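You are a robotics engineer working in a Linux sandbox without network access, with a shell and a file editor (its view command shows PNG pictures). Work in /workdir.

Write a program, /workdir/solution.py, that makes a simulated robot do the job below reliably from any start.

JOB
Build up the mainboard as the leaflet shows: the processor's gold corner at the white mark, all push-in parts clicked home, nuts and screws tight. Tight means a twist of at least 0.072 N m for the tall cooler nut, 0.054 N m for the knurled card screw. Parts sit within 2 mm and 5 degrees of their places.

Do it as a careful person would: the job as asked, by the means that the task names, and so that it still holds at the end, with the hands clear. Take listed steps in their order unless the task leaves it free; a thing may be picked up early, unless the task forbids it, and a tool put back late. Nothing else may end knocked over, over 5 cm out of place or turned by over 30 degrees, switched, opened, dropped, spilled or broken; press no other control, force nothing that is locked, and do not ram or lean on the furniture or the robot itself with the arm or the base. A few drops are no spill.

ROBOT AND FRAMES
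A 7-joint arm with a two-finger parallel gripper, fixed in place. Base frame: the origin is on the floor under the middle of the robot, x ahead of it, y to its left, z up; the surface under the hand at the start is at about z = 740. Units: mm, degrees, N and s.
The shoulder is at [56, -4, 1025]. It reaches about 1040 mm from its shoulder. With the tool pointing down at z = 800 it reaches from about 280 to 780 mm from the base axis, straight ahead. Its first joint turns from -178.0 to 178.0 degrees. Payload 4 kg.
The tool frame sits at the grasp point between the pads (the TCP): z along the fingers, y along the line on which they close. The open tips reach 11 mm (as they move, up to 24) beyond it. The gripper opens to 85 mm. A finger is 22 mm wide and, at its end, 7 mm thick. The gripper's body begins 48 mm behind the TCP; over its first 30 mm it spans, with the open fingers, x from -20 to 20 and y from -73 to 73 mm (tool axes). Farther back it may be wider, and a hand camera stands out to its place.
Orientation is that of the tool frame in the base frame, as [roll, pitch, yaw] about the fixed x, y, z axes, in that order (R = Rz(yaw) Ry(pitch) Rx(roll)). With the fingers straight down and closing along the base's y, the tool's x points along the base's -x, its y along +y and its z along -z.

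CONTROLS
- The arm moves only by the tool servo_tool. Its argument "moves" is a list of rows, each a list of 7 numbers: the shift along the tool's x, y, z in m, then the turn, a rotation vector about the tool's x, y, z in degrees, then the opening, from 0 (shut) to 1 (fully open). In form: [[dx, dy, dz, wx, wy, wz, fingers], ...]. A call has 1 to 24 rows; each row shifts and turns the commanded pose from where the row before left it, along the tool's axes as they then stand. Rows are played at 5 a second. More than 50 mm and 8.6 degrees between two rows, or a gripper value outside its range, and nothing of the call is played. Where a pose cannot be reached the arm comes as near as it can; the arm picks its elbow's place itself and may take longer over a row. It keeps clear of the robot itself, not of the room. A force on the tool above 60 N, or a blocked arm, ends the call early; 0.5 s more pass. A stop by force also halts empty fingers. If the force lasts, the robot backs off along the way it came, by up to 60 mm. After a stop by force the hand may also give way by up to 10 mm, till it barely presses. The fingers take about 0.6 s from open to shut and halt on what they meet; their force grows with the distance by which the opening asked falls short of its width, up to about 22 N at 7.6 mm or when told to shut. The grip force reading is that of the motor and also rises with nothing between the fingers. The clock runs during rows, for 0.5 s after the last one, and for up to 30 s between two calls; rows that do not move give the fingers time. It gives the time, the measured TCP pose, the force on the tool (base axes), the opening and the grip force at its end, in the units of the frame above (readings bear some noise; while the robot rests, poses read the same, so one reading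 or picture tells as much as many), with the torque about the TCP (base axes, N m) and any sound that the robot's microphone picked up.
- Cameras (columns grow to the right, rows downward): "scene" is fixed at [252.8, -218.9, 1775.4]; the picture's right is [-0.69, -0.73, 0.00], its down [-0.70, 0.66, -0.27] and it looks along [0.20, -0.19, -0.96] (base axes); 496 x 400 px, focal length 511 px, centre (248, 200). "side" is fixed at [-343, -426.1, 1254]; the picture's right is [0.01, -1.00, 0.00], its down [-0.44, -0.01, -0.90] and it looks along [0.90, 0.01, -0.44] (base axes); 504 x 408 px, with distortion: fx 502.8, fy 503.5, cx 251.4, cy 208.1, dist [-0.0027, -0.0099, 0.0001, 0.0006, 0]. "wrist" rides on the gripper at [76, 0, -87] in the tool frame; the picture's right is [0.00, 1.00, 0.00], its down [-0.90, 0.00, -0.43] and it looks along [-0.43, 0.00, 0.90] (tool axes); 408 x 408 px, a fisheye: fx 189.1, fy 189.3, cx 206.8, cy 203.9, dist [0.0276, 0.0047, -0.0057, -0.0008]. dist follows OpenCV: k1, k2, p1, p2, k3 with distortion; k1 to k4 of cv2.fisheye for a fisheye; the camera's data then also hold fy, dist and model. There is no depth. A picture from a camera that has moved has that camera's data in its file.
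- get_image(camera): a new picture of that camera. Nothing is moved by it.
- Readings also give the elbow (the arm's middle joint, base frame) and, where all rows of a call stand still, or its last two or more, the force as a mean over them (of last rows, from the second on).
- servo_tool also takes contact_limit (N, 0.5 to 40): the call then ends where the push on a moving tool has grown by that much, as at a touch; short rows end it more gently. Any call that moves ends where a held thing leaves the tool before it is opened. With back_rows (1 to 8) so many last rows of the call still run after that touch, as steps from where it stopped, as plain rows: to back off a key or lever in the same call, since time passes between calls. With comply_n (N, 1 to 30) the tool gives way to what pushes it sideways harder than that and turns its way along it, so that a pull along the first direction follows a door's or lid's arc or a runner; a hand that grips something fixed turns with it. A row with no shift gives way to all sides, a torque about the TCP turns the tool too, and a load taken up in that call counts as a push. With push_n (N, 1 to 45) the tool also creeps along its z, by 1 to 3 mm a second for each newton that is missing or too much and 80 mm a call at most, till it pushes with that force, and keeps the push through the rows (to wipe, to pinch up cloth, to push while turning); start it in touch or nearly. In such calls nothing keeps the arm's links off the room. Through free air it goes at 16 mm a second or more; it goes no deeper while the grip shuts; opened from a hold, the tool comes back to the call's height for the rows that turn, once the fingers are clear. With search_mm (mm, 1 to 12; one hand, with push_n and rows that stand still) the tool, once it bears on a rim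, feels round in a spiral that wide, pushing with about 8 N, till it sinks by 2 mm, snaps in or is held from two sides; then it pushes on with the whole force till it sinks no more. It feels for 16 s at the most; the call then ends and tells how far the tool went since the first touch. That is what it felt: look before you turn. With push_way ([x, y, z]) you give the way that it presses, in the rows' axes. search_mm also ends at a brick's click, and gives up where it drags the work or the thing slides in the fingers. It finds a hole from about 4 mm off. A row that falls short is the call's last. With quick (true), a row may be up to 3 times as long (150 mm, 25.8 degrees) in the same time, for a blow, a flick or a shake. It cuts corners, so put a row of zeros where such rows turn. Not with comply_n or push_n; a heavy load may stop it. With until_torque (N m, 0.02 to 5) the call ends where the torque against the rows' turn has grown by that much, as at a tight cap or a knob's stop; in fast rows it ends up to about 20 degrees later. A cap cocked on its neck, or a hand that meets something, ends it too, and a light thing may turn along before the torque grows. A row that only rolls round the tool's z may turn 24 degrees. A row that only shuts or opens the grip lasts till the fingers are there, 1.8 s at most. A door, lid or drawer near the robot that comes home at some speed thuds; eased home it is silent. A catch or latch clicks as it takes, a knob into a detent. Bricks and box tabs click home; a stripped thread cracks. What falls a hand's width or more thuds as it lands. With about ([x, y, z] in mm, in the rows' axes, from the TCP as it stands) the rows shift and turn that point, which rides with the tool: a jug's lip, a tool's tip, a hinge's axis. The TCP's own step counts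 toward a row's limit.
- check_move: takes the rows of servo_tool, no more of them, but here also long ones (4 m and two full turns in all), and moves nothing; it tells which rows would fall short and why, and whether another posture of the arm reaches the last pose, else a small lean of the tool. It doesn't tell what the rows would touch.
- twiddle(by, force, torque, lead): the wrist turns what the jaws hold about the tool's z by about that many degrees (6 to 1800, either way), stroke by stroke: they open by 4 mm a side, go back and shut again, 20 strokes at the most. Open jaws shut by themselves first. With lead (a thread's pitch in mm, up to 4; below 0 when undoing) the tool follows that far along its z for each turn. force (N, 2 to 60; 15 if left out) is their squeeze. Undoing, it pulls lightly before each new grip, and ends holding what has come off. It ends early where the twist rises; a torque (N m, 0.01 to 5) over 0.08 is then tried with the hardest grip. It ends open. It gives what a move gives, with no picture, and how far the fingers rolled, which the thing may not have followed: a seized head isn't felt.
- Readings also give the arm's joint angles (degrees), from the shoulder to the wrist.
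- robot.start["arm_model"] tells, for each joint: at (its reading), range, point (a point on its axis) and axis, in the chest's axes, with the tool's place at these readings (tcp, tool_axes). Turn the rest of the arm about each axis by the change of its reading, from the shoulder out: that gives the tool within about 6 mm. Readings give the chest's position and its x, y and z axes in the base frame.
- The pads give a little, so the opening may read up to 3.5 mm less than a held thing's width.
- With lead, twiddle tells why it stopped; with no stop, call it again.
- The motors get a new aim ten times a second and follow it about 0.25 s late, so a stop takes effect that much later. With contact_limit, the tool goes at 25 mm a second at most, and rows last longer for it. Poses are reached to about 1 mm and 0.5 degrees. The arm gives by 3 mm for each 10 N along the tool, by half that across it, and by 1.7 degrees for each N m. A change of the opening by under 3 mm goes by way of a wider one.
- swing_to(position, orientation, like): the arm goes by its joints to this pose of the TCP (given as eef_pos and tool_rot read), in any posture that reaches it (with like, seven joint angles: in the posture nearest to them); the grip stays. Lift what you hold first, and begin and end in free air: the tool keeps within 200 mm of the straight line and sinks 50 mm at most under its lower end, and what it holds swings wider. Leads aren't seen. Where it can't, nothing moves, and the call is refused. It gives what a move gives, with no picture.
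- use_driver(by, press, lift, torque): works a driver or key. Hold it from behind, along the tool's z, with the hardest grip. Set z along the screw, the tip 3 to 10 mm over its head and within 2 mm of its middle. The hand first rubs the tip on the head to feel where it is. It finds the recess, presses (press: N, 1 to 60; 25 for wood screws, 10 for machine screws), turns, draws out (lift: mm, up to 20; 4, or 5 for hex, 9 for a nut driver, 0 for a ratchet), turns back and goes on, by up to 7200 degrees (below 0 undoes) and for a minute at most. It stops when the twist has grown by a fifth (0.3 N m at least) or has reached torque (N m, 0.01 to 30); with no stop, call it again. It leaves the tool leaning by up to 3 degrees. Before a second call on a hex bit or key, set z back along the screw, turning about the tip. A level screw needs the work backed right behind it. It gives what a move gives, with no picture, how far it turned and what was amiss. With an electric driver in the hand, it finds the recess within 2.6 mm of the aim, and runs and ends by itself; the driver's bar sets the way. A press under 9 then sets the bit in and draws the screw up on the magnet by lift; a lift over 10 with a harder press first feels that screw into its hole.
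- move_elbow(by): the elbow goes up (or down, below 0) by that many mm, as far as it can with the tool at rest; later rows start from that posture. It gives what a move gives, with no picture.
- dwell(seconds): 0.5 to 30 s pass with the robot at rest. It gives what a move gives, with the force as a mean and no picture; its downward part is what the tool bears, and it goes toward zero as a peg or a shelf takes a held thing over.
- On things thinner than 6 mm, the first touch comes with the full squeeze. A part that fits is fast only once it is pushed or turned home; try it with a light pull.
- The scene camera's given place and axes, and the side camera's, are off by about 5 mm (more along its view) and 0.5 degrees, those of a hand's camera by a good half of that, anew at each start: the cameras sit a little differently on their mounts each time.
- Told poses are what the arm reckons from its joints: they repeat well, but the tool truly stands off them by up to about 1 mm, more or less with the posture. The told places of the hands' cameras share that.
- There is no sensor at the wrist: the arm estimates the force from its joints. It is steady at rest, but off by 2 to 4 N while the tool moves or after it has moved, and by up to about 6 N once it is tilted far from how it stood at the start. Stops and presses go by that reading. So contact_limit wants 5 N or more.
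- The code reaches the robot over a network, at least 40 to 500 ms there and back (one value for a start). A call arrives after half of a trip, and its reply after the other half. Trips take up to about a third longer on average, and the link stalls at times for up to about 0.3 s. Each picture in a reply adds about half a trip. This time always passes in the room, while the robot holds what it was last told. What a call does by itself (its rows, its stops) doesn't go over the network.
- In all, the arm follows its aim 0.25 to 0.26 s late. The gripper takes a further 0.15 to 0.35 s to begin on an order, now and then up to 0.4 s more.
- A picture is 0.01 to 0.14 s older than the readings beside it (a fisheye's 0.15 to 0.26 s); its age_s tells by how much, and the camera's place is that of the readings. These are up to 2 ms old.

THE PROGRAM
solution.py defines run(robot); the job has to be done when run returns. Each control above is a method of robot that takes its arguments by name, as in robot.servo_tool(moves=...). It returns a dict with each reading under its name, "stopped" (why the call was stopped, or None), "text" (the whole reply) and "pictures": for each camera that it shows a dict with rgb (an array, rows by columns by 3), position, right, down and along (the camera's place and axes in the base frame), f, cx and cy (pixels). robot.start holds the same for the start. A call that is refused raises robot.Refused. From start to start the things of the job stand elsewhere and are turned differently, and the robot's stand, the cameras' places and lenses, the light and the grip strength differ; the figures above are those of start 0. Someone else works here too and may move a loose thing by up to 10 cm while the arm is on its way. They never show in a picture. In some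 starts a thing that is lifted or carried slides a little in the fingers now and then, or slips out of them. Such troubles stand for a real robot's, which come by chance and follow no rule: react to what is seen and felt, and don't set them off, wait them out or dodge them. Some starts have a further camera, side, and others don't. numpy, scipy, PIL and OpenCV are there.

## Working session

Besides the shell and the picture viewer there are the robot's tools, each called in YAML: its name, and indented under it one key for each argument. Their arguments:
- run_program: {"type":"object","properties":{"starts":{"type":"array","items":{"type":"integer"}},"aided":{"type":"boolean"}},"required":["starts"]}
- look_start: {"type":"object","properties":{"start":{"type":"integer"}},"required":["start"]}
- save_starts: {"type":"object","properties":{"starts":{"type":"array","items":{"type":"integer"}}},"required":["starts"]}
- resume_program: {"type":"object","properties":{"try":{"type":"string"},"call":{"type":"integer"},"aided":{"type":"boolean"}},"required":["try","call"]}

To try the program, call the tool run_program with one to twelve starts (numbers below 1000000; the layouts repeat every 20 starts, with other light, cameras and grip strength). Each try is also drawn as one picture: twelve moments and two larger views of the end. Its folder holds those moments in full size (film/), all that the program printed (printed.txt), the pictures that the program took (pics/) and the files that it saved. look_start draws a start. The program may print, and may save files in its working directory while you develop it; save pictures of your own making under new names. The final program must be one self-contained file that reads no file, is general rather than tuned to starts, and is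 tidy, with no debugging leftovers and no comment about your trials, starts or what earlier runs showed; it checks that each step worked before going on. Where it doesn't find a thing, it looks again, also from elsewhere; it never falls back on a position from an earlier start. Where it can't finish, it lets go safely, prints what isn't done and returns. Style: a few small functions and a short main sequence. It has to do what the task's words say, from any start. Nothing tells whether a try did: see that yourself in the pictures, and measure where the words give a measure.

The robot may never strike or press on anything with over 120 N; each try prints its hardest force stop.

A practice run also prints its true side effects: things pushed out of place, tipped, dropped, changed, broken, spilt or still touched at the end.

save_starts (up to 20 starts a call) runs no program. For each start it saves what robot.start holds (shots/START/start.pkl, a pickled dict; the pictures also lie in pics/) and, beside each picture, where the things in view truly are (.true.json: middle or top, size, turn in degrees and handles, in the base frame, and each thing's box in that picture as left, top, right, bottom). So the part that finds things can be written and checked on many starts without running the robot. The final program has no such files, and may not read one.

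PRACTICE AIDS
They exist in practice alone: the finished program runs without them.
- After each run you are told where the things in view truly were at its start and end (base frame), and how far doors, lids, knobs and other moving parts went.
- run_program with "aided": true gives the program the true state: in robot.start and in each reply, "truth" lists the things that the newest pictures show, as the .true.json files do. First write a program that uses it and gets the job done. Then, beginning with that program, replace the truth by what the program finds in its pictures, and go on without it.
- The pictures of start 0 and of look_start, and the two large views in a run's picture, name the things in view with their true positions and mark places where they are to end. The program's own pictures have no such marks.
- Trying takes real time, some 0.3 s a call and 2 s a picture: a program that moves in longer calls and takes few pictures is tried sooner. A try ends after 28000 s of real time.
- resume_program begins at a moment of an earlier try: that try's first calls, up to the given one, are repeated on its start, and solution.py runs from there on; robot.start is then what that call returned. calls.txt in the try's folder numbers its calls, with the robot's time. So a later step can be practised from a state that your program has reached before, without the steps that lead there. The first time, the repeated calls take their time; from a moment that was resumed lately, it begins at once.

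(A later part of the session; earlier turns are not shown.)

```bash
cd /workdir; cat src/f_find.py; sed -n 62,82p src/b_shapes.py
```

```text
# ---------------------------------------------------------------- finding the things

SEARCH_ORDER = [('graphics card',), ('network card',), ('processor sink',), ('fan',), ('regulator sink',), ('chipset sink',),
                ('memory card',), ('processor',), ('nut', 'screw', 'beeper', 'coin cell')]
SURE, DOUBTFUL = 0.06, 0.025


def resting(shape, turn, level):
    """The shape turned that way, with its lowest point at that level."""
    return pose((level - carry(pose(turn=turn), shape.hull)[:, 2].min()) * Z, turn)


def homes(world, kind):
    name, places = kind.homes
    return [world.furniture[name].pose @ pose(place) for place in places]


def send_home(world):
    """Puts the untouched parts onto their places on the tray and the rack."""
    for kind in PARTS:
        for part, home in zip([part for part in world.parts if part.kind is kind], homes(world, kind)):
            if part.state == 'home':
                part.pose = home


def refit(thing, views, others, reaches):
    """Fits a thing that rests on something; a flat one stays flat."""
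    tilt = 4 if 'card' in thing.name or abs(thing.pose[2, 2]) < 0.999 else 0.3
    return fit(thing, views, others, (3, 3, 3 if thing.kind.seats else 0.1, tilt, tilt, 4), reaches)


def turned_over(shape, frame, askew):
    """The pose itself and those that fill about the same space: turned about the thing's z or, if askew, about any axis."""
    middle, half, bottom = pose(shape.middle[0]), shape.half[0], shape.corners[0]
    frames = [frame @ middle @ turn @ inv(middle) for turn in CUBE_TURNS
              if (askew or turn[2, 2] > 0.9) and np.allclose(abs(turn[:3, :3]) @ half, half, 0.6)]
    return [pose((carry(frame, bottom).min(0) - carry(other, bottom).min(0)) * Z) @ other for other in frames]


def variants(kind, frame, others, askew):
    """The ways in which a thing could lie about where a pose has it."""
    shape = kind.shape
    if not shape.rod.all():
        return turned_over(shape, frame, askew)
    centre = carry(frame, shape.centre)
    grounds = centre[2] + 500 - cast(others, centre + 500 * Z, unit(np.array([X, Y, -X, -Y]) * 6 - 500 * Z))[0]
    stances = [spin(Z, yaw) @ resting(shape, turn, ground) for ground in {grounds.min().round(), grounds.max().round()}
               for turn in kind.stances for yaw in range(0, 360, 90 if turn is ON_BACK else 360)]
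    aslant = [frame, frame @ pose(2 * shape.centre, ON_HEAD)] if askew else []
    return aslant + [pose((centre - carry(stance, shape.centre)) * (X + Y)) @ stance for stance in stances]


def candidates(world, kind, finder, others, askew):
    """The poses of a thing that suit the colours best, at a few places."""
    shape, table, small = kind.shape, world.table, kind.shape.rod.all()
    spots = carry(table.pose, rng.uniform((*table.shape.low[0, :2], 2), (520, 350, 45), (100000, 3)))
    stride, tilt = 2 + shape.radius / 6, 20 * askew
    rise = 30 if askew else 12 * bool(kind.seats)
    freedom = np.array([stride, stride, rise / 4, tilt, tilt, np.degrees(stride / shape.radius)])
    guesses = finder.guesses(spots, [resting(shape, turn, world.level) for turn in kind.stances], rise)
    places = finder.climb(guesses, freedom, 10 + tilt // 2, 15 if small else 4)
    poses = np.array([variant for place in places for variant in variants(kind, place, others, askew)])
    for share in np.linspace(0, 1, 8):
        poses = finder.improved(poses, freedom * ((1, 1, 0.3 * askew, 0.5, 0.5, 2) if small else 0.4), share)
    return list(finder.distinct(poses, 60 if small else 16, 5 if small else 16))


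def colours_at(points, normals, views, others, reach):
    """For each view near enough to show details, the colours at groups of points and how squarely it sees each group."""
    for view in views:
        rays = view.eye - points[:, 0]
        shown = norm(rays, axis=1) < np.minimum(view.render(others)[0][view.index(points[:, 0])] + 3, reach)
        yield sample(view.image, view.project(points)), shown * np.maximum((unit(rays) * normals).sum(1) - 0.35, 0)


def dot_votes(frame, views, others):
    """How many more of the views show the light dot on a beeper's top than show a plain top."""
    rings = [carry(spin(Z, angle), (radius, 0, 14.5)) for radius in (0.7, 1.8, 3.8) for angle in range(0, 360, 30)]
    votes = 0
    for colours, weight in colours_at(carry(frame, [rings]), frame[:3, 2], views, others, 350):
        grey = colours[0].mean(1)
        votes += (weight[0] > 0.1) * np.sign(grey[:24].max() - np.median(grey[24:]) - 15)
    return votes


def gold_lead(frame, views, others):
    """From -1 to 1, how much yellower the processor's gold corner looks than the yellowest of the other three."""
    spots = [[carry(spin(Z, angle), (x, y, 4.8)) for x in (-13, -11.5) for y in (-13, -11.5)] for angle in range(0, 360, 90)]
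    yellow = sum(weight * (colours @ (1, 0, -1) / (colours.sum(2) + 60)).mean(1)
                 for colours, weight in colours_at(carry(frame, spots), frame[:3, 2], views, others, 350))
    return (yellow[0] - yellow[1:].max()) / (np.ptp(yellow) + 0.01)


def fin_score(sink, views, others):
    """From -1 to 1, whether a heat sink is striped just where its fins should be: over its base, one after another along x."""
    points, normals = sink.shape.skin()[:2]
    inner = (abs(points - sink.shape.middle[0]) < sink.shape.half[0] - 2.5 + 2.6 * abs(normals)).all(1)
    points, normals = points[inner], normals[inner]
    ribbed, gain, total = (points[:, 2] > 6) & (normals[:, 0] == 0), 0, 1e-9
    crosses = carry(sink.pose, points[:, None] + 1.55 * np.array([0 * X, X, Y, Z, -X, -Y, -Z]))
    for colours, weight in colours_at(crosses, normals @ sink.pose[:3, :3].T, views, others, 260):
        grey = colours.sum(2)
        stripes = abs(2 * grey[:, :1] - grey[:, 1:4] - grey[:, 4:]) / (4 * grey.mean(1, keepdims=True) + 60) * (normals == 0)
        gain += weight @ (ribbed * (2 * stripes[:, 0] - 0.05) - stripes.max(1))
        total += weight @ (stripes.max(1) + 0.025)
    return gain / total


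def telltales(thing, views, others):
    """From 0 to 1, whether the details that tell a thing's sides apart are seen where they belong."""
    if thing.name == 'beeper':
        top, bottom = (dot_votes(thing.pose @ end, views, others) for end in (np.eye(4), pose(14.5 * Z, ON_HEAD)))
        return 1 if top > 0 else 0.4 if top == 0 and bottom <= 0 else 0.15
    if thing.name == 'processor':
        return np.exp(gold_lead(thing.pose, views, others) - 0.7)
    return np.exp(fin_score(thing, views, others) - 0.5) if 'sink' in thing.name else 1


def plausible(thing, views, others, obstacles):
    """From 0 to 1, whether the thing could rest as it is and shows the right side."""
    loose = obstacles.room(thing, enough=10) / min(thing.shape.radius / 4, 6)
    twin = any(other.kind is thing.kind and norm(other.centre() - thing.centre()) < 6 for other in others)
    return (1 - 0.3 * (thing.pose[2, 2] < 0.9)) / (1 + loose ** 2) * telltales(thing, views, others) * (1 - 0.99 * twin)


def likely(part, point):
    """From 0 to 1: a lost part is seldom far from where it was lost, or where it has been sought in vain."""
    if part.state != 'lost' or not part.sought:
        return 1
    return 0.6 ** max(part.tries(point) - 2, 0) / (1 + (norm((part.sought[0] - point)[:2]) / 250) ** 2)


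def placings(world, things, views, others):
    """Things of one kind in many poses, each marked for how well it suits colours and edges and could rest there."""
    kind, known = things[0].kind, [thing.pose for thing in things if thing.pose is not None]
    finder, obstacles = Finder(kind.shape, views, others), Obstacles(others)
    at_home = [home for home in homes(world, kind) if all(norm((home - other.pose)[:3, 3]) > 5 for other in others)]
    askew, small = 'card' in kind.name or any(thing.state == 'lost' for thing in things), kind.shape.rod.all()

    def placed(frame):
        tried = things[0].at(frame)
        tried.views = sorted(views, key=lambda view: norm(view.eye - tried.centre()) + 500 * (not view.shows(tried.centre())))[:4]
        match = refit(tried, tried.views, others, (3, 1.5) if small else (8, 4, 2, 1.5))
        tried.pose = unrolled(kind.shape, tried.pose)
        (gain,), (cover,) = finder.rate(tried.pose[None])
        odds = plausible(tried, views, others, obstacles) * likely(things[0], tried.centre())
        for home in at_home:
            if norm((tried.pose - home)[:3, 3] * (1, 1, 0.5)) < 3 and tried.pose[2, 2] > 0.99:
                odds, tried.pose[2, 3] = 1.5, home[2, 3]
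        tried.mark = match ** 2 * odds * max(gain + 0.8 * cover, 0.01 * cover) / kind.shape.skin()[3]
        return tried

    found = [placed(frame) for frame in at_home + known + candidates(world, kind, finder, others, askew)]
    if not small:
        found += map(placed, turned_over(kind.shape, max(found, key=lambda tried: tried.mark).pose, askew))
    for rank in (3, 2, 1, 0, 0) * 4 * int(askew and not small):
        near = sorted(found, key=lambda tried: -tried.mark)[rank % len(found)].pose
        found.append(placed(finder.shaken(near[None], np.array([4, 4, 4, 8, 8, 5]))[0, 1 + len(found) % 2]))
    return found


def search(world, things, views):
    """Shares the best poses out among things that look alike, no two at one place."""
    others, found = world.others(*things), []
    for name in dict.fromkeys(thing.name for thing in things):
        found += placings(world, [thing for thing in things if thing.name == name], views, others)
    found.sort(key=lambda tried: -tried.mark)
    marks, best = np.zeros((len(things), len(found))), {}
    for tried in reversed(found):
        place = next(n for n, first in enumerate(found) if norm(first.centre() - tried.centre()) < 14 + 0.3 * tried.shape.radius)
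        for n in np.flatnonzero([thing.kind is tried.kind for thing in things]):
            marks[n, place], best[n, place] = np.sqrt(tried.mark * tried.shape.skin()[3]) + 1, tried
    for n, place in zip(*linear_sum_assignment(marks, maximize=True)):
        tried = best.get((n, place), things[n])
        things[n].pose, things[n].views, things[n].mark = tried.pose, tried.views, tried.mark


def make_sure(world, group, views):
    """Looks closely at each of these things and searches again while any is in doubt; gives the views with the new ones."""
    seen = []
    for _ in range(4):
        unseen = [part for part in group if part.kind.seats and all(norm(part.centre() - point) > 30 for point in seen)]
        doubtful = group if unseen else [part for part in group if part.mark < SURE]
        for part in sorted(unseen, key=lambda part: world.bearing(part.centre())):
            views, seen = views + world.look_closely(part), [*seen, part.centre()]
        if doubtful:
            search(world, doubtful, views)
    return views


def find_furniture(world, views):
    rack = world.furniture['rack']
    for thing in list(world.furniture.values()) * 2:
        search(world, [thing], views)
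    rack.shape, rack.pose = RACK, rack.pose @ spin(Z, 180 * (rack.pose[:3, 0] @ world.board.pose[:3, 0] < 0))
    send_home(world)


def take_stock(world, views, wanted=SEARCH_ORDER):
    """Finds those of the wanted parts that lie loose."""
    groups = [[part for part in world.parts if part.name in names and part.state in ('loose', 'lost')] for names in wanted]
    for group in filter(None, groups):
        search(world, group, views)
    for group in groups:
        views = make_sure(world, group, views)


def tidy_up(views):
    for view in views:
        view.forget()


def look_round(world):
    """Finds the board, the table and all things on it."""
    views = [find_board(world), *survey(world)]
    calibrate(world, views[1:11])
    measure_table(world, views[:11])
    world.gain = white_balance(views[:11], [world.board, world.table])
    for view in views:
        view.correct(world.mount, world.gain)
    find_furniture(world, views)
    take_stock(world, views)
    world.first_views, world.first_places = views[1:], [part.at(part.pose) for part in world.parts]
    tidy_up(views + [view for part in world.parts for view in part.views])


def look_for_changes(world, lost):
    """Takes the first pictures of the work place again, and notes what is new in them other than by known moves."""
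    moved, views = [], []
    for old, part in zip(world.first_places, world.parts):
        moved += [old] if part is lost else [old, part] if gap_between(part.shape, old.pose, part.pose) > 2 else []
    for earlier in world.first_views:
        world.travel(earlier.hand.pose)
        views.append(world.snap())
        views[-1].compare(earlier, world.others(lost), moved)
    return views


def find_again(world, part):
    """Looks for a part where it last was, then wherever the work place has changed, and at last anywhere."""
    point, part.state, world.arm.opening = part.centre(), 'lost', OPEN
    enough = np.clip(0.5 * part.mark, DOUBTFUL / 2, SURE) if part.views and part.tries(point) < 2 else SURE
    part.sought += (point,)
    views = world.look_closely(part)
    search(world, [part], views)
    if part.mark < enough or norm(part.centre() - point) > 20:
        views += look_for_changes(world, part)
        search(world, [part], views)
        views = make_sure(world, [part], views)
        if part.mark < DOUBTFUL / 2:
            for view in views:
                view.news[:] = 0
            take_stock(world, views, [names for names in SEARCH_ORDER if part.name in names])
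    part.state = 'loose'
    tidy_up(views)


def bed_down(world, part):
    """Lets a part sink and tip a little from where it was seen, till it rests on what is under it."""
    part.pose, centre, slack = unrolled(part.shape, part.pose), part.centre(), 4 if part.shape.radius < 30 else 1.2
    size, eye = int(part.shape.radius + 2), centre + 3000 * Z
    rays = unit(np.c_[np.mgrid[-size:size + 1, -size:size + 1].reshape(2, -1).T, np.full((2 * size + 1) ** 2, -3000)])
    ground = np.float32(3000 + cast(world.others(part), eye, rays)[0] * rays[:, 2]).reshape(2 * size + 1, -1)
    ground = cv2.erode(ground, np.ones((3, 3), np.uint8))
    seen, best = carry(part.pose, part.shape.cloud) - centre, np.zeros(3)
    for scatter in np.geomspace(8, 0.2, 6) * (slack > 2):
        turns = best + np.r_[[0 * Z], rng.normal(0, scatter, (60, 3)) * (X + Y)]
        points = seen @ Rotation.from_rotvec(-turns, degrees=True).as_matrix()
        rises = ground[tuple(np.int32(points[..., :2] + size + 0.5).T)].T - points[..., 2]
        rises = np.where(rises < slack + 2, rises, world.level - centre[2] - points[..., 2]).max(1)
        pick = (rises + 0.01 * norm(turns, axis=1) + 99 * (norm(points - seen, axis=2).max(1) > slack)).argmin()
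        best, rise = turns[pick], rises[pick]
    if rise > -slack:
        part.pose = pose(centre + rise * Z, best) @ pose(-centre) @ part.pose


def confirm(world, part, views):
    """Fits the part, or what it stands on, anew with these pictures; tells whether they show it there."""
    fitted = world.furniture[part.kind.homes[0]] if part.state == 'home' else part
    before, every = fitted.pose, [*views, *fitted.views]
    refit(fitted, every[:len(views) + 2], world.others(fitted), (2.5, 1.5) if fitted.views else (8, 4, 2, 1.5))
    send_home(world)
    others = world.others(part)
    match = fit(part.at(part.pose), views, others, (1, 1, 0.3, 0.3, 0.3, 0.5), (1.5,))
    if part.name in ('processor', 'chipset sink') and fitted is part:
        part.pose = max(turned_over(part.shape, part.pose, False), key=lambda frame: telltales(part.at(frame), every, others))
    if match < (0.17 if fitted is part else 0.1) or telltales(part, every, others) < 0.35:
        fitted.pose = before
        return False
    fitted.views = fitted.views or views
    return True
    *[slab('black', 45, y, 140, 7.4, PCB, 17) for y in (-32, -52, -72)],
    *[slab('blue', 45, y, 128, 7.4, PCB, 18.5) for y in (-42, -62, -82)],
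    *[slab('white', x, y, 6, 7.4, PCB, 25) for y in (-42, -62, -82) for x in (-22, 112)],
    rod('black', -98, -104, 15, PCB, 15), rod('metal', -98, -104, 6, 15, 15.2),
    slab('black', -109.5, -104, 2.5, 16, PCB, 18), slab('black', -86.5, -104, 2.5, 16, PCB, 18),
    rod('white', -48, -104, 17.7, PCB, 17.5), slab('cream', 66, -111, 52, 9, PCB, 25),
    slab('red', -8, -112, 14, 5, PCB, 18), slab('red', 12, -112, 14, 5, PCB, 18),
    *[rod('any', x, y, 6, PCB, 17.7) for x, y in [(16 + 13 * n, 64) for n in range(7)] + [
        (-14, 70), (-14, 58), (-20, -8), (-30, -20), (112, -6), (-114, -34), (-114, -46)]],
    step=3)
TRAY = Shape(slab('white', 0, 0, 160, 135, 0, 13.5), slab('white', 45, 37.5, 26, 26, 13.5, 21), rod('white', -35, 45, 12, 13.5, 21),
             *[rod('black', x, 3.5, 4, 13.5, 13.6) for x in (-55, -10)],
             *[rod('black', x, -40.5, 10.5, 13.5, 13.6) for x in (-55, -10)], step=3)
RACK_BASE = slab('white', 0, 0, 160, 96, 0, 8), *[slab('white', x, y, 29, 10, 8, 15) for x in (-55, 55) for y in (-32, 0, 32)]
RACK = Shape(*RACK_BASE, step=3)
FULL_RACK = Shape(*RACK_BASE, *[slab('green', 0, y, 133, 1.4, 11, 38) for y in (-32, 0, 32)],
                  *[slab('black', 0, y, 120, 3.6, 19, 32) for y in (-32, 0, 32)], step=3)
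POSTS = ((-20, 59.7), (-20, -13), (30, 59.7), (30, -73))
STAND = Shape(slab('white', 0, 0, 104, 184, 0, 8), *[slab('white', x, y, 12.2, 8, 8, 20) for x, y in POSTS],
              *[slab('white', x + s * 3.6, y, 5, 8, 20, 31.5) for x, y in POSTS for s in (-1, 1)], step=2)
```

```bash
cd /workdir; cat src/g_plan.py
```

```text
# ---------------------------------------------------------------- choosing grasps

@dataclass
class Access:
    """How the hand gets at a part that rests at `frame`.

    It comes along `way`, opened to `opening`, and leaves with the part through the tool poses `out` and then upward."""
    frame: np.ndarray
    grasp: Grasp
    tool: np.ndarray
    opening: float
    way: np.ndarray
    cost: float
    blockers: list
    seat: bool
    out: tuple = ()


class Planner:
    """Finds grasps that suit both where a part is and where it is to go."""

    def __init__(self, world, part, seat=None, fixed=()):
        self.world, self.part, self.kind = world, part, part.kind
        self.goals = [seat @ spin(Z, turn) for turn in np.arange(0, 360, part.kind.repeat) if seat is not None]
        self.obstacles = Obstacles(world.others(part))
        self.movable = np.array([thing.state not in ('', 'seated') and thing not in fixed for thing in self.obstacles.owner])
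        touching = self.obstacles.gaps(part, enough=2)
        self.leeway = np.where(touching > -3, touching - 1, -np.inf)

    def rising(self, thing):
        return self.obstacles.gaps(thing, 150 * Z, 6)

    def access(self, frame, grasp, budget=np.inf, seat=False, trapped=False):
        """The best access with this grasp, if there is one that costs less than the budget."""
        arm, part, best = self.world.arm, self.part.at(frame), None
        if frame[2, :3] @ grasp.tool[:3, 2] > 0.35:
            return None
        tool, strain = arm.eased(frame @ grasp.tool, 0 if seat else 7)
        closed = Thing('hand', hand(round(grasp.width)), tool)
        if strain >= budget or self.obstacles.gaps(closed, enough=1)[~self.movable].min() < -0.3:
            return None
        hit = self.rising(part) < (np.minimum(self.leeway, 0) - 0.5 if frame is self.part.pose else 0.5)
        leaving = self.obstacles.gaps(closed, enough=6) if trapped else self.rising(closed)
        length = 35 if arm.posture(pose(35 * Z) @ tool)[1] < 3 else 20
        ways = [tool[:3, 2] * length] + [-length * Z] * int(-0.999 < tool[2, 2] < -0.5)
        for way, play in itertools.product(ways, (6, 3, 1.7)):
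            opening = min(grasp.width + 2 * play, OPEN)
            opened = Thing('hand', hand(round(opening)), tool)
            ends = sum(arm.posture(pose(shift) @ tool)[1] for shift in (-way, 20 * Z))
            cost = strain + ends / 6 + (6 / play - 1) + (way is not ways[0]) * 0.3
            if cost >= budget or Obstacles([part]).room(opened, -way, 2) < 1:
                continue
            gaps = np.min([leaving, self.obstacles.gaps(opened, -way, 6), self.rising(opened.at(pose(-way) @ tool))], axis=0)
            blocked = self.movable & (hit | (gaps < 1))
            blockers, room = list(dict.fromkeys(self.obstacles.owner[blocked])), gaps[~blocked].min()
            cost += 2 / (max(room, 0) + 0.5) + 12 * len(blockers)
            if room > -0.3 and cost < budget:
                best, budget = Access(frame, grasp, tool, opening, way, cost, blockers, seat), cost
        return best

    def best(self, pairs, budget=np.inf, most=np.inf, seat=False):
        """Of pairs of a pose and (cost, grasp), the cheapest access and its whole cost."""
        found = None
        for frame, (cost, grasp) in pairs:
            access = cost < budget and self.access(frame, grasp, min(budget - cost, most), seat)
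            if access:
                found, budget = access, cost + access.cost
        return found, budget

    def escape(self, pick):
        """Grows a random tree of moves till one lets the part rise; gives the tool poses that lead there."""
        closed = Thing('hand', hand(round(pick.grasp.width)), pick.tool)
        limits = [(self.part, self.leeway), (closed, self.obstacles.gaps(closed, enough=2) - 0.5)]

        def free(frame, way):
            change = frame @ inv(pick.frame)
            return self.world.arm.posture(change @ pick.tool)[1] < 4 and all(
                (self.obstacles.gaps(thing.at(change @ thing.pose), way, 2) >= limit).all() for thing, limit in limits)

        marks, middle = self.part.shape.marks, pose(self.part.shape.centre)
        paths, places = [[pick.frame]], [carry(pick.frame, marks)]
        for _ in range(900):
            aim = nudged(pick.frame @ middle, rng.normal((0, 0, 20), (40, 40, 20)), rng.normal(0, 15, 3)) @ inv(middle)
            distances = norm(np.array(places) - carry(aim, marks), axis=2).max(1)
            path = paths[distances.argmin()]
            steps = between(path[-1], aim, int(distances.min() / 2) + 2)[1:16]
            steps = list(itertools.takewhile(lambda frame: free(frame, 0 * Z), steps))
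            if steps:
                paths.append(path + steps[-1:])
                places.append(carry(steps[-1], marks))
                if free(steps[-1], 150 * Z):
                    return [frame @ inv(pick.frame) @ pick.tool for frame in paths[-1][1:]]
        return None

    def picks(self, costs=None):
        """The accesses to the part where it lies, the best first, given what each grasp costs."""
        part, picks, budget = self.part, [], np.inf
        costs = {grasp: grasp.cost for grasp in self.kind.grasps} if costs is None else costs
        trapped = (self.rising(part) < np.minimum(self.leeway, 0) - 0.5)[~self.movable].any()
        for grasp in sorted(costs, key=costs.get):
            pick = costs[grasp] < budget and self.access(part.pose, grasp, budget - costs[grasp], trapped=trapped)
            if pick:
                pick.cost += 2.5 * sum(grasp.like(other) for other in part.missed)
                picks.append(pick)
                budget = min(budget, costs[grasp] + pick.cost + 6)
        picks.sort(key=lambda pick: costs[pick.grasp] + pick.cost)
        if not trapped:
            return picks
        for pick in picks[:8]:
            pick.out = self.escape(pick)
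            if pick.out:
                return [pick]
        return []

    def makeshift(self):
        """The best access with an improvised grasp, if there is any."""
        picks = self.picks({grasp: grasp.cost for grasp in improvised(self.part.shape, -self.part.pose[2, :3], 12000)})
        return picks[0] if picks else None

    def touches(self, spot, yaws):
        """The accesses, best first, with which the tips of the shut fingers come to just over a spot on the part."""
        grasps = [Grasp(inv(self.part.pose) @ spot @ grasp.tool, 0, grasp.cost) for grasp in pinches(0 * Z, 0, (-3,), yaws)]
        found = filter(None, (self.access(self.part.pose, grasp) for grasp in grasps))
        return sorted(found, key=lambda touch: touch.cost + touch.grasp.cost)

    def way_out(self):
        """A touch on the part's top, and shifts that draw the part from there to where it can be grasped."""
        part, tried = self.part, [0 * Z]
        top = part.centre() + (99 - cast([part], part.centre() + 99 * Z, -Z[None])[0][0]) * Z
        touches = self.touches(pose(top), range(0, 180, 15)) if np.isfinite(top[2]) else []
        for touch in touches[:1] + [touches[n] for n in rng.permutation(len(touches))[:7]]:
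            limits, paths = [(part, self.leeway), (Thing('hand', hand(0), pose(-3 * Z) @ touch.tool), 0.3)], [[0 * Z]]
            for _ in range(300):
                path, way = paths[rng.integers(len(paths))], rng.normal(0, 15, 3) * (X + Y)
                if all((self.obstacles.gaps(thing.at(pose(path[-1]) @ thing.pose), way, 2) >= limit).all() for thing, limit in limits):
                    paths.append([*path, path[-1] + way])
            for path in sorted(paths, key=len):
                if norm(np.array(tried) - path[-1], axis=1).min() > 9:
                    tried.append(path[-1])
                    if any(self.access(pose(path[-1]) @ part.pose, grasp, 5) for grasp in part.kind.grasps):
                        return touch, path[1:]
        raise Trouble(f'there is no way to grasp the {part.name}')

    def rests(self, count):
        """Places to put the part down: on the table, with an edge over the table's rim, or in the tray's wide holes."""
        world, kind, shape = self.world, self.kind, self.part.shape
        left, front = world.table.shape.low[0, :2]
        if kind.name == 'screw':
            yield from ((world.furniture['tray'].pose @ pose((x, y, 10), turn * Z), False)
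                        for x, y, _ in PART['nut'].homes[1] for turn in range(0, 360, 20))
        for _ in range(count):
            turn = kind.stances[rng.integers(len(kind.stances) - kind.thin)]
            drop = 4.5 * (kind.name == 'screw' and self.part.pose[2, 2] < -0.7)
            roll = spin(Z, 22.5 * rng.integers(16) * shape.rod.all())
            frame, place = resting(shape, turn, drop) @ roll, rng.uniform((left, front), (500, 200))
            at_rim = kind.thin and rng.random() < 0.8
            if at_rim:
                frame = spin(Z, 90 * rng.integers(4) - yaw_of(frame)) @ frame
                edges = carry(frame, shape.corners[0])[:, 1]
                frame[:2, 3] = place[0], front - min(15, np.ptp(edges) / 3) - edges.min()
            else:
                frame = spin(Z, rng.uniform(0, 360)) @ frame
                frame[:2, 3] += np.maximum(place, np.add((left, front), 30 + shape.radius)) - carry(frame, shape.centre)[:2]
            spots = carry(frame, shape.hull)
            if spots[:, 0].min() > left + 5 and abs(spots[:, 0]).min() > 160:
                yield world.table.pose @ frame, at_rim

    def steep(self, grasp):
        return grasp.tool[2, 2] < (-0.998 if self.kind.twist else -0.6)

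    def seating(self, firsts):
        """The best access to the seat with one of these grasps."""
        return self.best(((goal, first) for first in firsts if self.steep(first[1]) for goal in self.goals), seat=True)[0]

    @cached_property
    def hands(self):
        grasps = self.kind.grasps
        return np.array([carry(grasp.tool, hand(round(grasp.width)).hull) for grasp in grasps]), np.array([grasp.tool[:3] for grasp in grasps])

    def usable(self, stance, level, at_rim):
        """The grasps that keep the hand off the table, or could take a thin part by its faces over the table's rim."""
        hulls, tools = self.hands
        clear = (hulls @ stance[2, :3]).min(1) + stance[2, 3] > level - 0.3
        return list(itertools.compress(self.kind.grasps, clear | at_rim & (abs(tools[:, :, 1] @ stance[2, :3]) > 0.9)))

    @cached_property
    def outlook(self):
        """For each grasp its cost, with that of the changes of grasp that lead from it to the seat."""
        kind, shape = self.kind, self.part.shape
        changes = {grasp: 0 for grasp in filter(self.steep, kind.grasps)
                   if not self.goals or any(self.access(goal, grasp, 20, True) for goal in self.goals)}
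        groups = [self.usable(resting(shape, turn, 0) @ spin(Z, roll), 0, kind.thin)
                  for turn in kind.stances[:len(kind.stances) - kind.thin] for roll in np.arange(0, 360, 22.5 if shape.rod.all() else 360)]
        for count in range(1, 5):
            changes = {grasp: count for group in groups if any(grasp in changes for grasp in group) for grasp in group} | changes
        return {grasp: grasp.cost + 12 * changes.get(grasp, 5) for grasp in kind.grasps}

    def best_rest(self, firsts):
        """A rest that one of the first grasps reaches, and from which the part is best taken on."""
        part, level, found, budget = self.part, self.world.level, None, np.inf
        above = Obstacles([thing for thing in self.world.others(part) if thing is not self.world.table])
        for rest, at_rim in self.rests(1500):
            room = above.room(part.at(rest), enough=50) if rest[2, 3] < level + 8 or not self.kind.twist else 50
            cost = norm(carry(rest, part.shape.centre) - part.centre()) / 150 + (50 - room) / 20
            if room > 8 and cost < budget:
                lasts = sorted(((self.outlook[grasp], grasp) for grasp in self.usable(rest, level, at_rim)), key=lambda last: last[0])[:60]
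                put, more = self.best(((rest, first) for first in firsts), budget - cost - lasts[0][0], 10) if lasts else (None, 0)
                if put:
                    last, rest_cost = self.best(((rest, last) for last in lasts), budget - cost - more, 8)
                    if last:
                        found, budget = put, cost + more + rest_cost
        return found

    def destination(self, firsts):
        """An access with one of the first grasps to where the part goes next: the seat if possible, or else a rest."""
        put = self.seating(firsts) or self.best_rest(firsts)
        if not put:
            raise Trouble(f'there is no place to put the {self.part.name} down')
        return put

    def plan(self):
        """An access where the part is, if there is any, and one with the same grasp where it goes next."""
        def firsts():
            return [(grasp.cost + pick.cost, grasp) for grasp, pick in picks.items()]

        picks = {pick.grasp: pick for pick in self.picks()}
        if not picks:
            return None, None
        put = self.seating(firsts())
        if not put:
            picks = {pick.grasp: pick for pick in [*self.picks(self.outlook)[:24], *list(picks.values())[:8]]}
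            put = self.destination(firsts())
        return picks[put.grasp], put


def clearing(world):
    """A tool pose that has the held part, as it hangs, just over the freest place in the middle of the table."""
    arm, (part, in_hand) = world.arm, world.arm.held
    obstacles, (left, front) = Obstacles(world.others(part, world.table)), world.table.shape.low[0, :2]

    def cost(tool):
        room = min(obstacles.room(thing, enough=90) for thing in world.carried(tool))
        return arm.posture(tool)[1] + max(norm(tool[:2, 3]) - 600, 0) / 30 + 100 / max(room, 0.1)

    spots = carry(world.table.pose, rng.uniform((left + 60, front + 60, 0), (450, 150, 0), (400, 3)))
    tools = [nudged(arm.tcp, (spot - carry(arm.tcp @ in_hand, part.shape.centre)) * (X + Y), rng.normal(0, 60) * Z) for spot in spots]
    lowest = min(carry(thing.pose, thing.shape.hull)[:, 2].min() for thing in world.carried(arm.tcp))
    return min((pose((world.level + 15 - lowest) * Z) @ tool for tool in tools), key=cost)


def shut_in(world, part, seat):
    """The loose parts that would be much harder to grasp with this one in its seat."""
    def hardship():
        return np.array([min((pick.grasp.cost + pick.cost for pick in Planner(world, other).picks()), default=99) for other in near])

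    near = [other for other in world.parts if other.state == 'loose' and other is not part
            and Obstacles([part.at(seat)]).room(other, enough=70) < 70]
    before, now = hardship(), (part.pose, part.state)
    part.pose, part.state = seat, 'seated'
    after, (part.pose, part.state) = hardship(), now
    return list(itertools.compress(near, after > before + 3))
```

```bash
cd /workdir; cat src/c_vision.py
```

```text
# ---------------------------------------------------------------- pictures

ODDS_STEPS = 10


@lru_cache
def paint_odds():
    """For each colour code and paint, the log odds that this paint shows that colour, against just anything."""
    colours, table = np.indices((64, 64, 64), np.float32).reshape(3, -1).T * 4 + 2, []
    for dark, usual, bright, scatter in PAINTS.values():
        offset, density = colours - np.float32(usual), 0
        for way in np.float32([dark, bright]) - np.float32(usual):
            along = np.maximum(offset @ way / (way @ way), 0)
            aside = ((offset - along[:, None] * way) ** 2).sum(1) / scatter ** 2
            density = np.maximum(density, 1 / (1 + 1.5 * along ** 2) ** 3 / (1 + aside / 4) ** 3 * (along > 0))
        table.append((density + 1e-12) / density.sum())
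    table[0] = (2 * table[0] + table[1] + np.mean(table, axis=0)) / 4
    table[1] = np.max(table[3:], axis=0)
    return np.log(0.1 + 0.9 * np.array(table).T / table[0][:, None]).astype(np.float32)


def colour_code(colours):
    return (colours.clip(0, 255).astype(np.int32) // 4) @ np.int32([4096, 64, 1])


def sample(image, pixels):
    pixels = pixels.astype(np.float32)
    return cv2.remap(image, pixels[..., 0], pixels[..., 1], cv2.INTER_CUBIC, borderMode=cv2.BORDER_REPLICATE).astype(np.float32)


class Lens:
    """The hand camera's fisheye lens, and the rows of its picture that the gripper's body leaves free."""

    def __init__(self, picture):
        self.focal, self.middle = (picture['f'], picture['fy']), (picture['cx'], picture['cy'])
        self.size = picture['rgb'].shape[1], round(0.77 * picture['rgb'].shape[0])
        angles = np.linspace(0.01, 1.2, 100)
        radii = angles * np.polyval([*picture['dist'][::-1], 1], angles ** 2)
        self.scale = np.polyfit(np.cos(angles), radii / np.sin(angles), 4).tolist()
        pixels = np.indices(self.size).T.reshape(-1, 2)
        self.free = ((pixels > 3) & (pixels < np.subtract(self.size, 4))).all(1) & (norm(pixels - self.middle, axis=1) < self.size[0] / 2)
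        flat = (pixels[self.free] - self.middle) / self.focal
        angle = np.interp(norm(flat, axis=1), radii, angles)
        self.rays = np.c_[unit(flat) * np.sin(angle)[:, None], np.cos(angle)]

    def pixels(self, x, y, z):
        """The column and the row that show a point in the camera's frame."""
        distance = np.sqrt(x * x + y * y + z * z)
        cosine, scale = z / distance, self.scale[0]
        for factor in self.scale[1:]:
            scale = scale * cosine + factor
        scale = scale / (distance * (z > 0) + 1e-3)
        return x * scale * self.focal[0] + self.middle[0], y * scale * self.focal[1] + self.middle[1]

    def index(self, column, row):
        column, row = ((value + 0.5).clip(0, size - 1).astype(np.int32) for value, size in zip((column, row), self.size))
        return row * self.size[0] + column


class View:
    """A picture of the hand camera, with the camera's pose and the hand as it then stood."""

    def __init__(self, picture, hand, lens, mount, gain):
        self.rgb, self.hand, self.lens, self.told = picture['rgb'][:lens.size[1]].copy(), hand, lens, pose(picture['position'])
        left, _, right = np.linalg.svd(np.array([picture['right'], picture['down'], picture['along']]).T)
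        self.told[:3, :3] = left @ right
        self.correct(mount, gain)

    def correct(self, mount, gain):
        """Applies what is known about the camera's true place and about the light."""
        self.pose = self.told @ mount
        self.eye, self.image = self.pose[:3, 3], np.uint8((self.rgb * np.float32(gain)).round().clip(0, 255))
        self.image[self.rgb.min(2) > 235] = 240
        self.news = np.zeros(len(self.lens.free), np.int8)
        self.forget()

    def forget(self):
        self.layers, self.scene, self.depth, self.paint = {}, None, None, None

    def local(self, points):
        return np.moveaxis((points - self.eye) @ self.pose[:3, :3], -1, 0)

    def project(self, points):
        return np.stack(self.lens.pixels(*self.local(points)), -1)

    def index(self, points):
        return self.lens.index(*self.lens.pixels(*self.local(points)))

    def shows(self, point):
        return self.lens.free[self.index(point)] and self.index(point) not in self.layer(self.hand)[0]

    def layer(self, thing):
        """The pixels that a thing covers, with their distances and paints."""
        key = thing.shape, thing.pose.tobytes()
        if key not in self.layers:
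            distance, paint = cast([thing], self.eye, self.lens.rays @ self.pose[:3, :3].T)
            met = paint >= 0
            self.layers[key] = np.int32(np.flatnonzero(self.lens.free)[met]), np.float16(distance[met].clip(0, 1e4)), np.int8(paint[met])
        return self.layers[key]

    def render(self, things):
        """For each pixel the distance and the paint that these things would give; what the hand hides is at distance 0."""
        scene = [(thing.shape, thing.pose.tobytes()) for thing in things]
        if scene != self.scene:
            self.scene, self.depth, self.paint = scene, self.lens.free * np.float16(1e4), 0 * self.news
            self.depth[self.layer(self.hand)[0]] = 0
            for where, distance, paints in map(self.layer, things):
                first = distance < self.depth[where]
                self.depth[where[first]], self.paint[where[first]] = distance[first], paints[first]
        return self.depth, self.paint

    def meets(self, thing, others, rays):
        """For each ray the distance to what it meets first and its paint."""
        (depth, paint), (distance, own), where = self.render(others), cast([thing], self.eye, rays), self.index(self.eye + rays)
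        front = distance < np.where(thing.shape is PADS, 1e4, depth[where] + distance / 100)
        return np.where(front, distance, depth[where]), np.where(front, own, paint[where])

    def compare(self, earlier, things, moved):
        """Notes 1 where the picture differs from an earlier one from the same place, -1 where not, and 0 where things were moved."""
        size, near = self.rgb.shape[:2], np.ones((3, 3), np.uint8)
        depth, points, unknown = self.render(things)[0], np.zeros((len(self.news), 3)), np.uint8(0 * self.news)
        points[self.lens.free] = self.lens.rays * depth[self.lens.free, None].clip(1, 2000)
        old = sample(earlier.image, earlier.project(carry(self.pose, points)).reshape(*size, 2))
        old *= np.median(((self.image + 1.0) / (old + 1)).reshape(-1, 3)[depth > 0], axis=0)
        excess = np.maximum(self.image - cv2.dilate(old, near), cv2.erode(old, near) - self.image) - 0.1 * old
        for thing in [self.hand, *moved]:
            unknown[self.layer(thing)[0]] = 1
        unknown = cv2.dilate(unknown.reshape(size), near, iterations=2)
        self.news = np.int8(np.where(excess.max(2) > 6, 1, -1) * (unknown == 0)).ravel()

    def evidence(self, paints, things):
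        """For each pixel the distance to these things, and how much better each paint would account for its colour.

        Blurred rims count neither way."""
        depth, paint = self.render(things)
        square, near = paint.reshape(self.rgb.shape[:2]).astype(np.uint8), np.ones((3, 3), np.uint8)
        rim, code = (cv2.dilate(square, near) != cv2.erode(square, near)).ravel(), colour_code(self.image).ravel()
        odds = paint_odds()[code[:, None], paints] - paint_odds()[code, paint][:, None]
        odds[rim] = np.minimum(odds[rim], 0) + 0.2 * np.maximum(odds[rim], 0)
        odds[self.news < 0] = np.minimum(odds[self.news < 0], -1.5)
        odds[self.news > 0] = np.maximum(odds[self.news > 0], 0) + 1.5
        beside = cv2.dilate(odds.reshape(*square.shape, -1), near).reshape(odds.shape)
        return depth, np.int8(ODDS_STEPS * np.maximum(odds, np.clip(beside - 2, -1.5, 0)).clip(-12, 12))


def white_balance(views, things):
    """The gains that give the table its usual colour."""
    wood = np.vstack([view.rgb.reshape(-1, 3)[view.render(things)[1] == list(PAINTS).index('wood')] for view in views])
    return PAINTS['wood'][1] / np.median(wood, axis=0)


# ---------------------------------------------------------------- finding shapes by colour

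class Finder:
    """Rates poses of a shape by how much better the views are explained with it than without."""

    def __init__(self, shape, views, others):
        self.shape, self.paints = shape, np.unique(shape.paint)
        self.views = [(view, *view.evidence(self.paints, others)) for view in views]

    def rate(self, poses, count=600):
        """For each pose the gain in log odds times the area that shows it, and the area that it covers."""
        points, normals, paints, area = self.shape.skin()
        points, normals = np.float32(np.c_[points, np.ones(len(points))][:count].T), np.float32(normals[:count].T)
        paints, heights = np.int32(self.paints.searchsorted(paints[:count])), (points[:3] * normals).sum(0)
        gain, cover, sight = np.zeros(len(poses)), np.zeros(len(poses)), np.full(len(poses), 400.0 ** -2)
        centres = poses[:, :3, :3] @ self.shape.centre + poses[:, :3, 3]
        for view, depth, odds in self.views:
            squares = ((centres - view.eye) ** 2).sum(1)
            near = view.lens.free[view.index(centres)] | (squares < 9 * self.shape.radius ** 2)
            local = np.float32(inv(view.pose)[:3] @ poses[near])
            x, y, z = (local[:, k] @ points for k in range(3))
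            facing = -np.einsum('ni,nij->nj', local[:, :, 3], local[:, :, :3]) @ normals - heights
            distance, where = np.sqrt(x * x + y * y + z * z), view.lens.index(*view.lens.pixels(x, y, z))
            behind = depth.take(where)
            weight = np.maximum(facing, 0) / (distance * distance * distance) * (distance < behind + 4)
            gain[near] += (weight * odds.take(where * len(self.paints) + paints)).mean(1) * area
            cover[near] += weight.mean(1) * area
            sight[near] += (behind > 0).mean(1) / squares[near]
        return gain / sight / ODDS_STEPS, cover / sight

    def guesses(self, spots, stances, rise=0, count=6000):
        """Poses in any of the stances and any yaw, mostly at spots where the shape's first paint is unexplained."""
        votes, seen = np.zeros(len(spots)), np.zeros(len(spots))
        for view, depth, odds in self.views:
            where = view.index(spots)
            shown = norm(spots - view.eye, axis=1) < depth[where] + 10
            votes += shown * odds[where, self.paints.searchsorted(self.shape.paint[0])] / ODDS_STEPS
            seen += shown
        chance = np.clip(votes / (seen + 0.5), 0, 1) ** 2 + 1e-6
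        cells = np.unique(spots[:, :2] // (2 * self.shape.radius) @ (1000, 1), return_inverse=True)[1]
        chance /= np.bincount(cells, chance)[cells] + 0.02 * np.bincount(cells)[cells]
        poses = np.array(stances)[rng.integers(len(stances), size=count)]
        poses[:, :3, :3] = Rotation.from_euler('z', rng.uniform(0, 2 * np.pi, (count, 1))).as_matrix() @ poses[:, :3, :3]
        anchors = self.shape.middle[0] + self.shape.half[0] * rng.uniform(-0.8, 0.8, (count, 3))
        places = spots[rng.choice(len(spots), count, p=chance / chance.sum())] - np.einsum('nij,nj->ni', poses[:, :3, :3], anchors)
        poses[:, :2, 3] = places[:, :2]
        poses[:, 2, 3] += (places - poses[:, :3, 3])[:, 2].clip(0, rise)
        return poses

    def distinct(self, poses, count, crowd):
        """The first poses, leaving out those that are much like an earlier one or lie where a crowd of them does."""
        marks = (poses[:, :3, :3] @ self.shape.marks.T + poses[:, :3, 3:]).reshape(len(poses), -1)
        centres, near = (poses[:, :3, :3] @ self.shape.centre + poses[:, :3, 3])[:, :2], np.zeros(len(poses))
        left, kept = np.arange(len(poses)), []
        while len(left) and len(kept) < count:
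            kept.append(left[0])
            near[left] += norm(centres[left] - centres[left[0]], axis=1) < self.shape.radius + 3
            alike = abs(marks[left] - marks[left[0]]).max(1) < 3 + self.shape.radius / 6
            left = left[~alike & (near[left] < crowd)]
        return poses[kept]

    def shaken(self, poses, freedom, count=24):
        """For each pose itself and some random variants; one that is free to tilt also moves along its own axes."""
        moves = rng.normal(size=(len(poses), count, 2, 3)) * freedom.reshape(2, 3) * (rng.random((len(poses), count, 2, 3)) < 0.4)
        moves[:, 0] = 0
        if freedom[3]:
            moves[:, ::2] = moves[:, ::2] @ poses[:, None, :3, :3].transpose(0, 1, 3, 2)
        pivots = self.shape.middle[0] + self.shape.half[0] * rng.integers(-1, 2, (len(poses), count, 3))
        tried = np.repeat(poses[:, None], count, 1)
        turns = Rotation.from_rotvec(moves[:, :, 1].reshape(-1, 3), degrees=True).as_matrix().reshape(-1, count, 3, 3)
        tried[..., :3, :3] = turns @ tried[..., :3, :3]
        tried[..., :3, 3] += moves[:, :, 0] + np.einsum('nkij,nkj->nki', (poses[:, None] - tried)[..., :3, :3], pivots)
        return tried

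    def improved(self, poses, freedom, share):
        """For each pose the best of its variants, which lie closer and are rated finer as `share` goes from 0 to 1."""
        tried = self.shaken(poses, np.array(freedom) * 0.12 ** share)
        gains = self.rate(tried.reshape(-1, 4, 4), int(100 + 400 * share ** 2))[0].reshape(len(poses), -1)
        return tried[np.arange(len(poses)), gains.argmax(1)][np.argsort(-gains.max(1))]

    def climb(self, poses, freedom, rounds=10, keep=4):
        """Improves the best of many poses, keeping ever fewer; the best come first."""
        poses = poses[np.argsort(-self.rate(poses, 100)[0])]
        for share in np.linspace(0, 1, rounds):
            count = round(60 * (keep / 60) ** share)
            poses = self.improved(self.distinct(poses, count, count * self.shape.radius / 200), freedom, share)
        return poses


# ---------------------------------------------------------------- fitting shapes to edges

@dataclass
class Edges:
    """Points on a thing's edges in one view, with the edges that the picture shows across each of them."""
    points: np.ndarray
    solid: np.ndarray
    slope: np.ndarray
    offsets: np.ndarray
    strength: np.ndarray

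    def match(self, moved, blur):
        """What is left to the likeliest edge after a move in pixels, and how much that counts."""
        left = self.offsets - moved[:, None]
        weight = self.strength / (1 + (left / blur) ** 2) ** 2
        best = np.arange(len(left)), weight.argmax(1)
        return left[best], weight[best]

    def slopes(self, about):
        """Pixels across the edge for each mm of shift and each degree of turn about a point."""
        return np.c_[self.slope, np.radians(np.cross(self.points - about, self.slope))]


def find_edges(view, thing, others, reach):
    """Searches the picture across the thing's visible edges, up to `reach` pixels either way."""
    rows = thing.shape.edges(carry(inv(thing.pose), view.eye))
    points, solid = carry(thing.pose, rows[:, :3]), rows[:, 6].astype(int)
    rays, distance = unit(points - view.eye), norm(points - view.eye, axis=1)
    sideways = np.cross(rays, rows[:, 3:6] @ thing.pose[:3, :3].T)
    seen = view.lens.free[view.index(points)] & (norm(sideways, axis=1) > 0.25)
    seen[seen] = view.meets(thing, others, rays[seen])[0] > distance[seen] - 0.4
    points, solid, rays, sideways, distance = (a[seen] for a in (points, solid, rays, unit(sideways), distance))
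    (near, before), (far, after) = (view.meets(thing, others, unit(rays + s * sideways / view.lens.focal[0])) for s in (-0.8, 0.8))
    seen = (before != after) | (abs(near - far) > 0.04 * distance)
    points, solid, rays, sideways, paints = (a[seen] for a in (points, solid, rays, sideways, np.c_[before, after]))
    pixels = view.project(points)
    motion = np.stack([view.project(points + 0.01 * axis) - pixels for axis in np.eye(3)], 2) / 0.01
    along = unit(np.einsum('nij,nj->ni', motion, np.cross(sideways, rays)))
    across = along[:, ::-1] * (1, -1)
    across *= np.sign(np.einsum('ni,nij,nj->n', across, motion, sideways))[:, None]
    steps = np.arange(-reach - 1.5, reach + 1.6, 0.5)
    lines = pixels[:, None] + steps[:, None] * across[:, None]
    colours = np.zeros((*lines.shape[:2], 3), np.float32)
    if len(lines):
        colours = sum(sample(view.image, lines + s * along[:, None]) for s in (-1, 0, 1)) / 3
    rise = norm(colours[:, 3:-1] - colours[:, 1:-3], axis=2)
    left, top, right = rise[:, :-2], rise[:, 1:-1], rise[:, 2:]
    offsets = steps[3:-3] + 0.25 * (left - right) / np.minimum(left - 2 * top + right, -1e-6)
    fits = [0.3 + 0.7 / (1 + 0.6 * np.exp(-paint_odds()[colour_code(side), paint[:, None]]))
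            for side, paint in zip((colours[:, :-6], colours[:, 6:]), paints.T)]
    strength = ((top >= left) & (top > right)) * top ** 2 / (top ** 2 + 10 ** 2) * fits[0] * fits[1]
    return Edges(points, solid, np.einsum('ni,nij->nj', across, motion), offsets, strength)


def solve(edges, slopes, stiffness, drift, reach):
    """The change of some unknowns that best brings the edges onto those of the picture, against a spring."""
    change, every = np.zeros(len(drift)), np.vstack(slopes)
    for blur in np.geomspace(max(reach * 0.7, 0.7), 0.7, 10):
        left, weight = (np.concatenate(a) for a in zip(*(e.match(s @ change, blur) for e, s in zip(edges, slopes))))
        weighted = every.T * weight / blur ** 2
        change += np.linalg.solve(weighted @ every + stiffness, weighted @ left - stiffness @ (drift + change))
    return change, weight


def agreement(thing, views, others):
    """How well the thing's edges, as it lies, match those in the views: from 0 to 1."""
    weights = np.concatenate([find_edges(view, thing, others, 1.5).match(np.zeros(1), 0.7)[1] for view in views])
    return weights.sum() / (len(weights) + 5)


def fit(thing, views, others, slack, reaches=(5, 2.5, 1.5), axes=np.eye(3)):
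    """Moves the thing onto its edges in the views and tells how well they agree, from 0 to 1.

    `slack` is how far it is expected to be off: along and about the given axes."""
    both = np.kron(np.eye(2), axes)
    stiffness, drift = both @ np.diag(1 / np.square(slack)) @ both.T, np.zeros(6)
    for reach in reaches:
        edges, centre = [find_edges(view, thing, others, reach) for view in views], thing.centre()
        if sum(len(e.points) for e in edges) < 10:
            return 0.0
        change, weight = solve(edges, [e.slopes(centre) for e in edges], stiffness, drift, reach)
        thing.pose = pose(centre + change[:3], change[3:]) @ pose(-centre) @ thing.pose
        drift += change
    return weight.mean()
```

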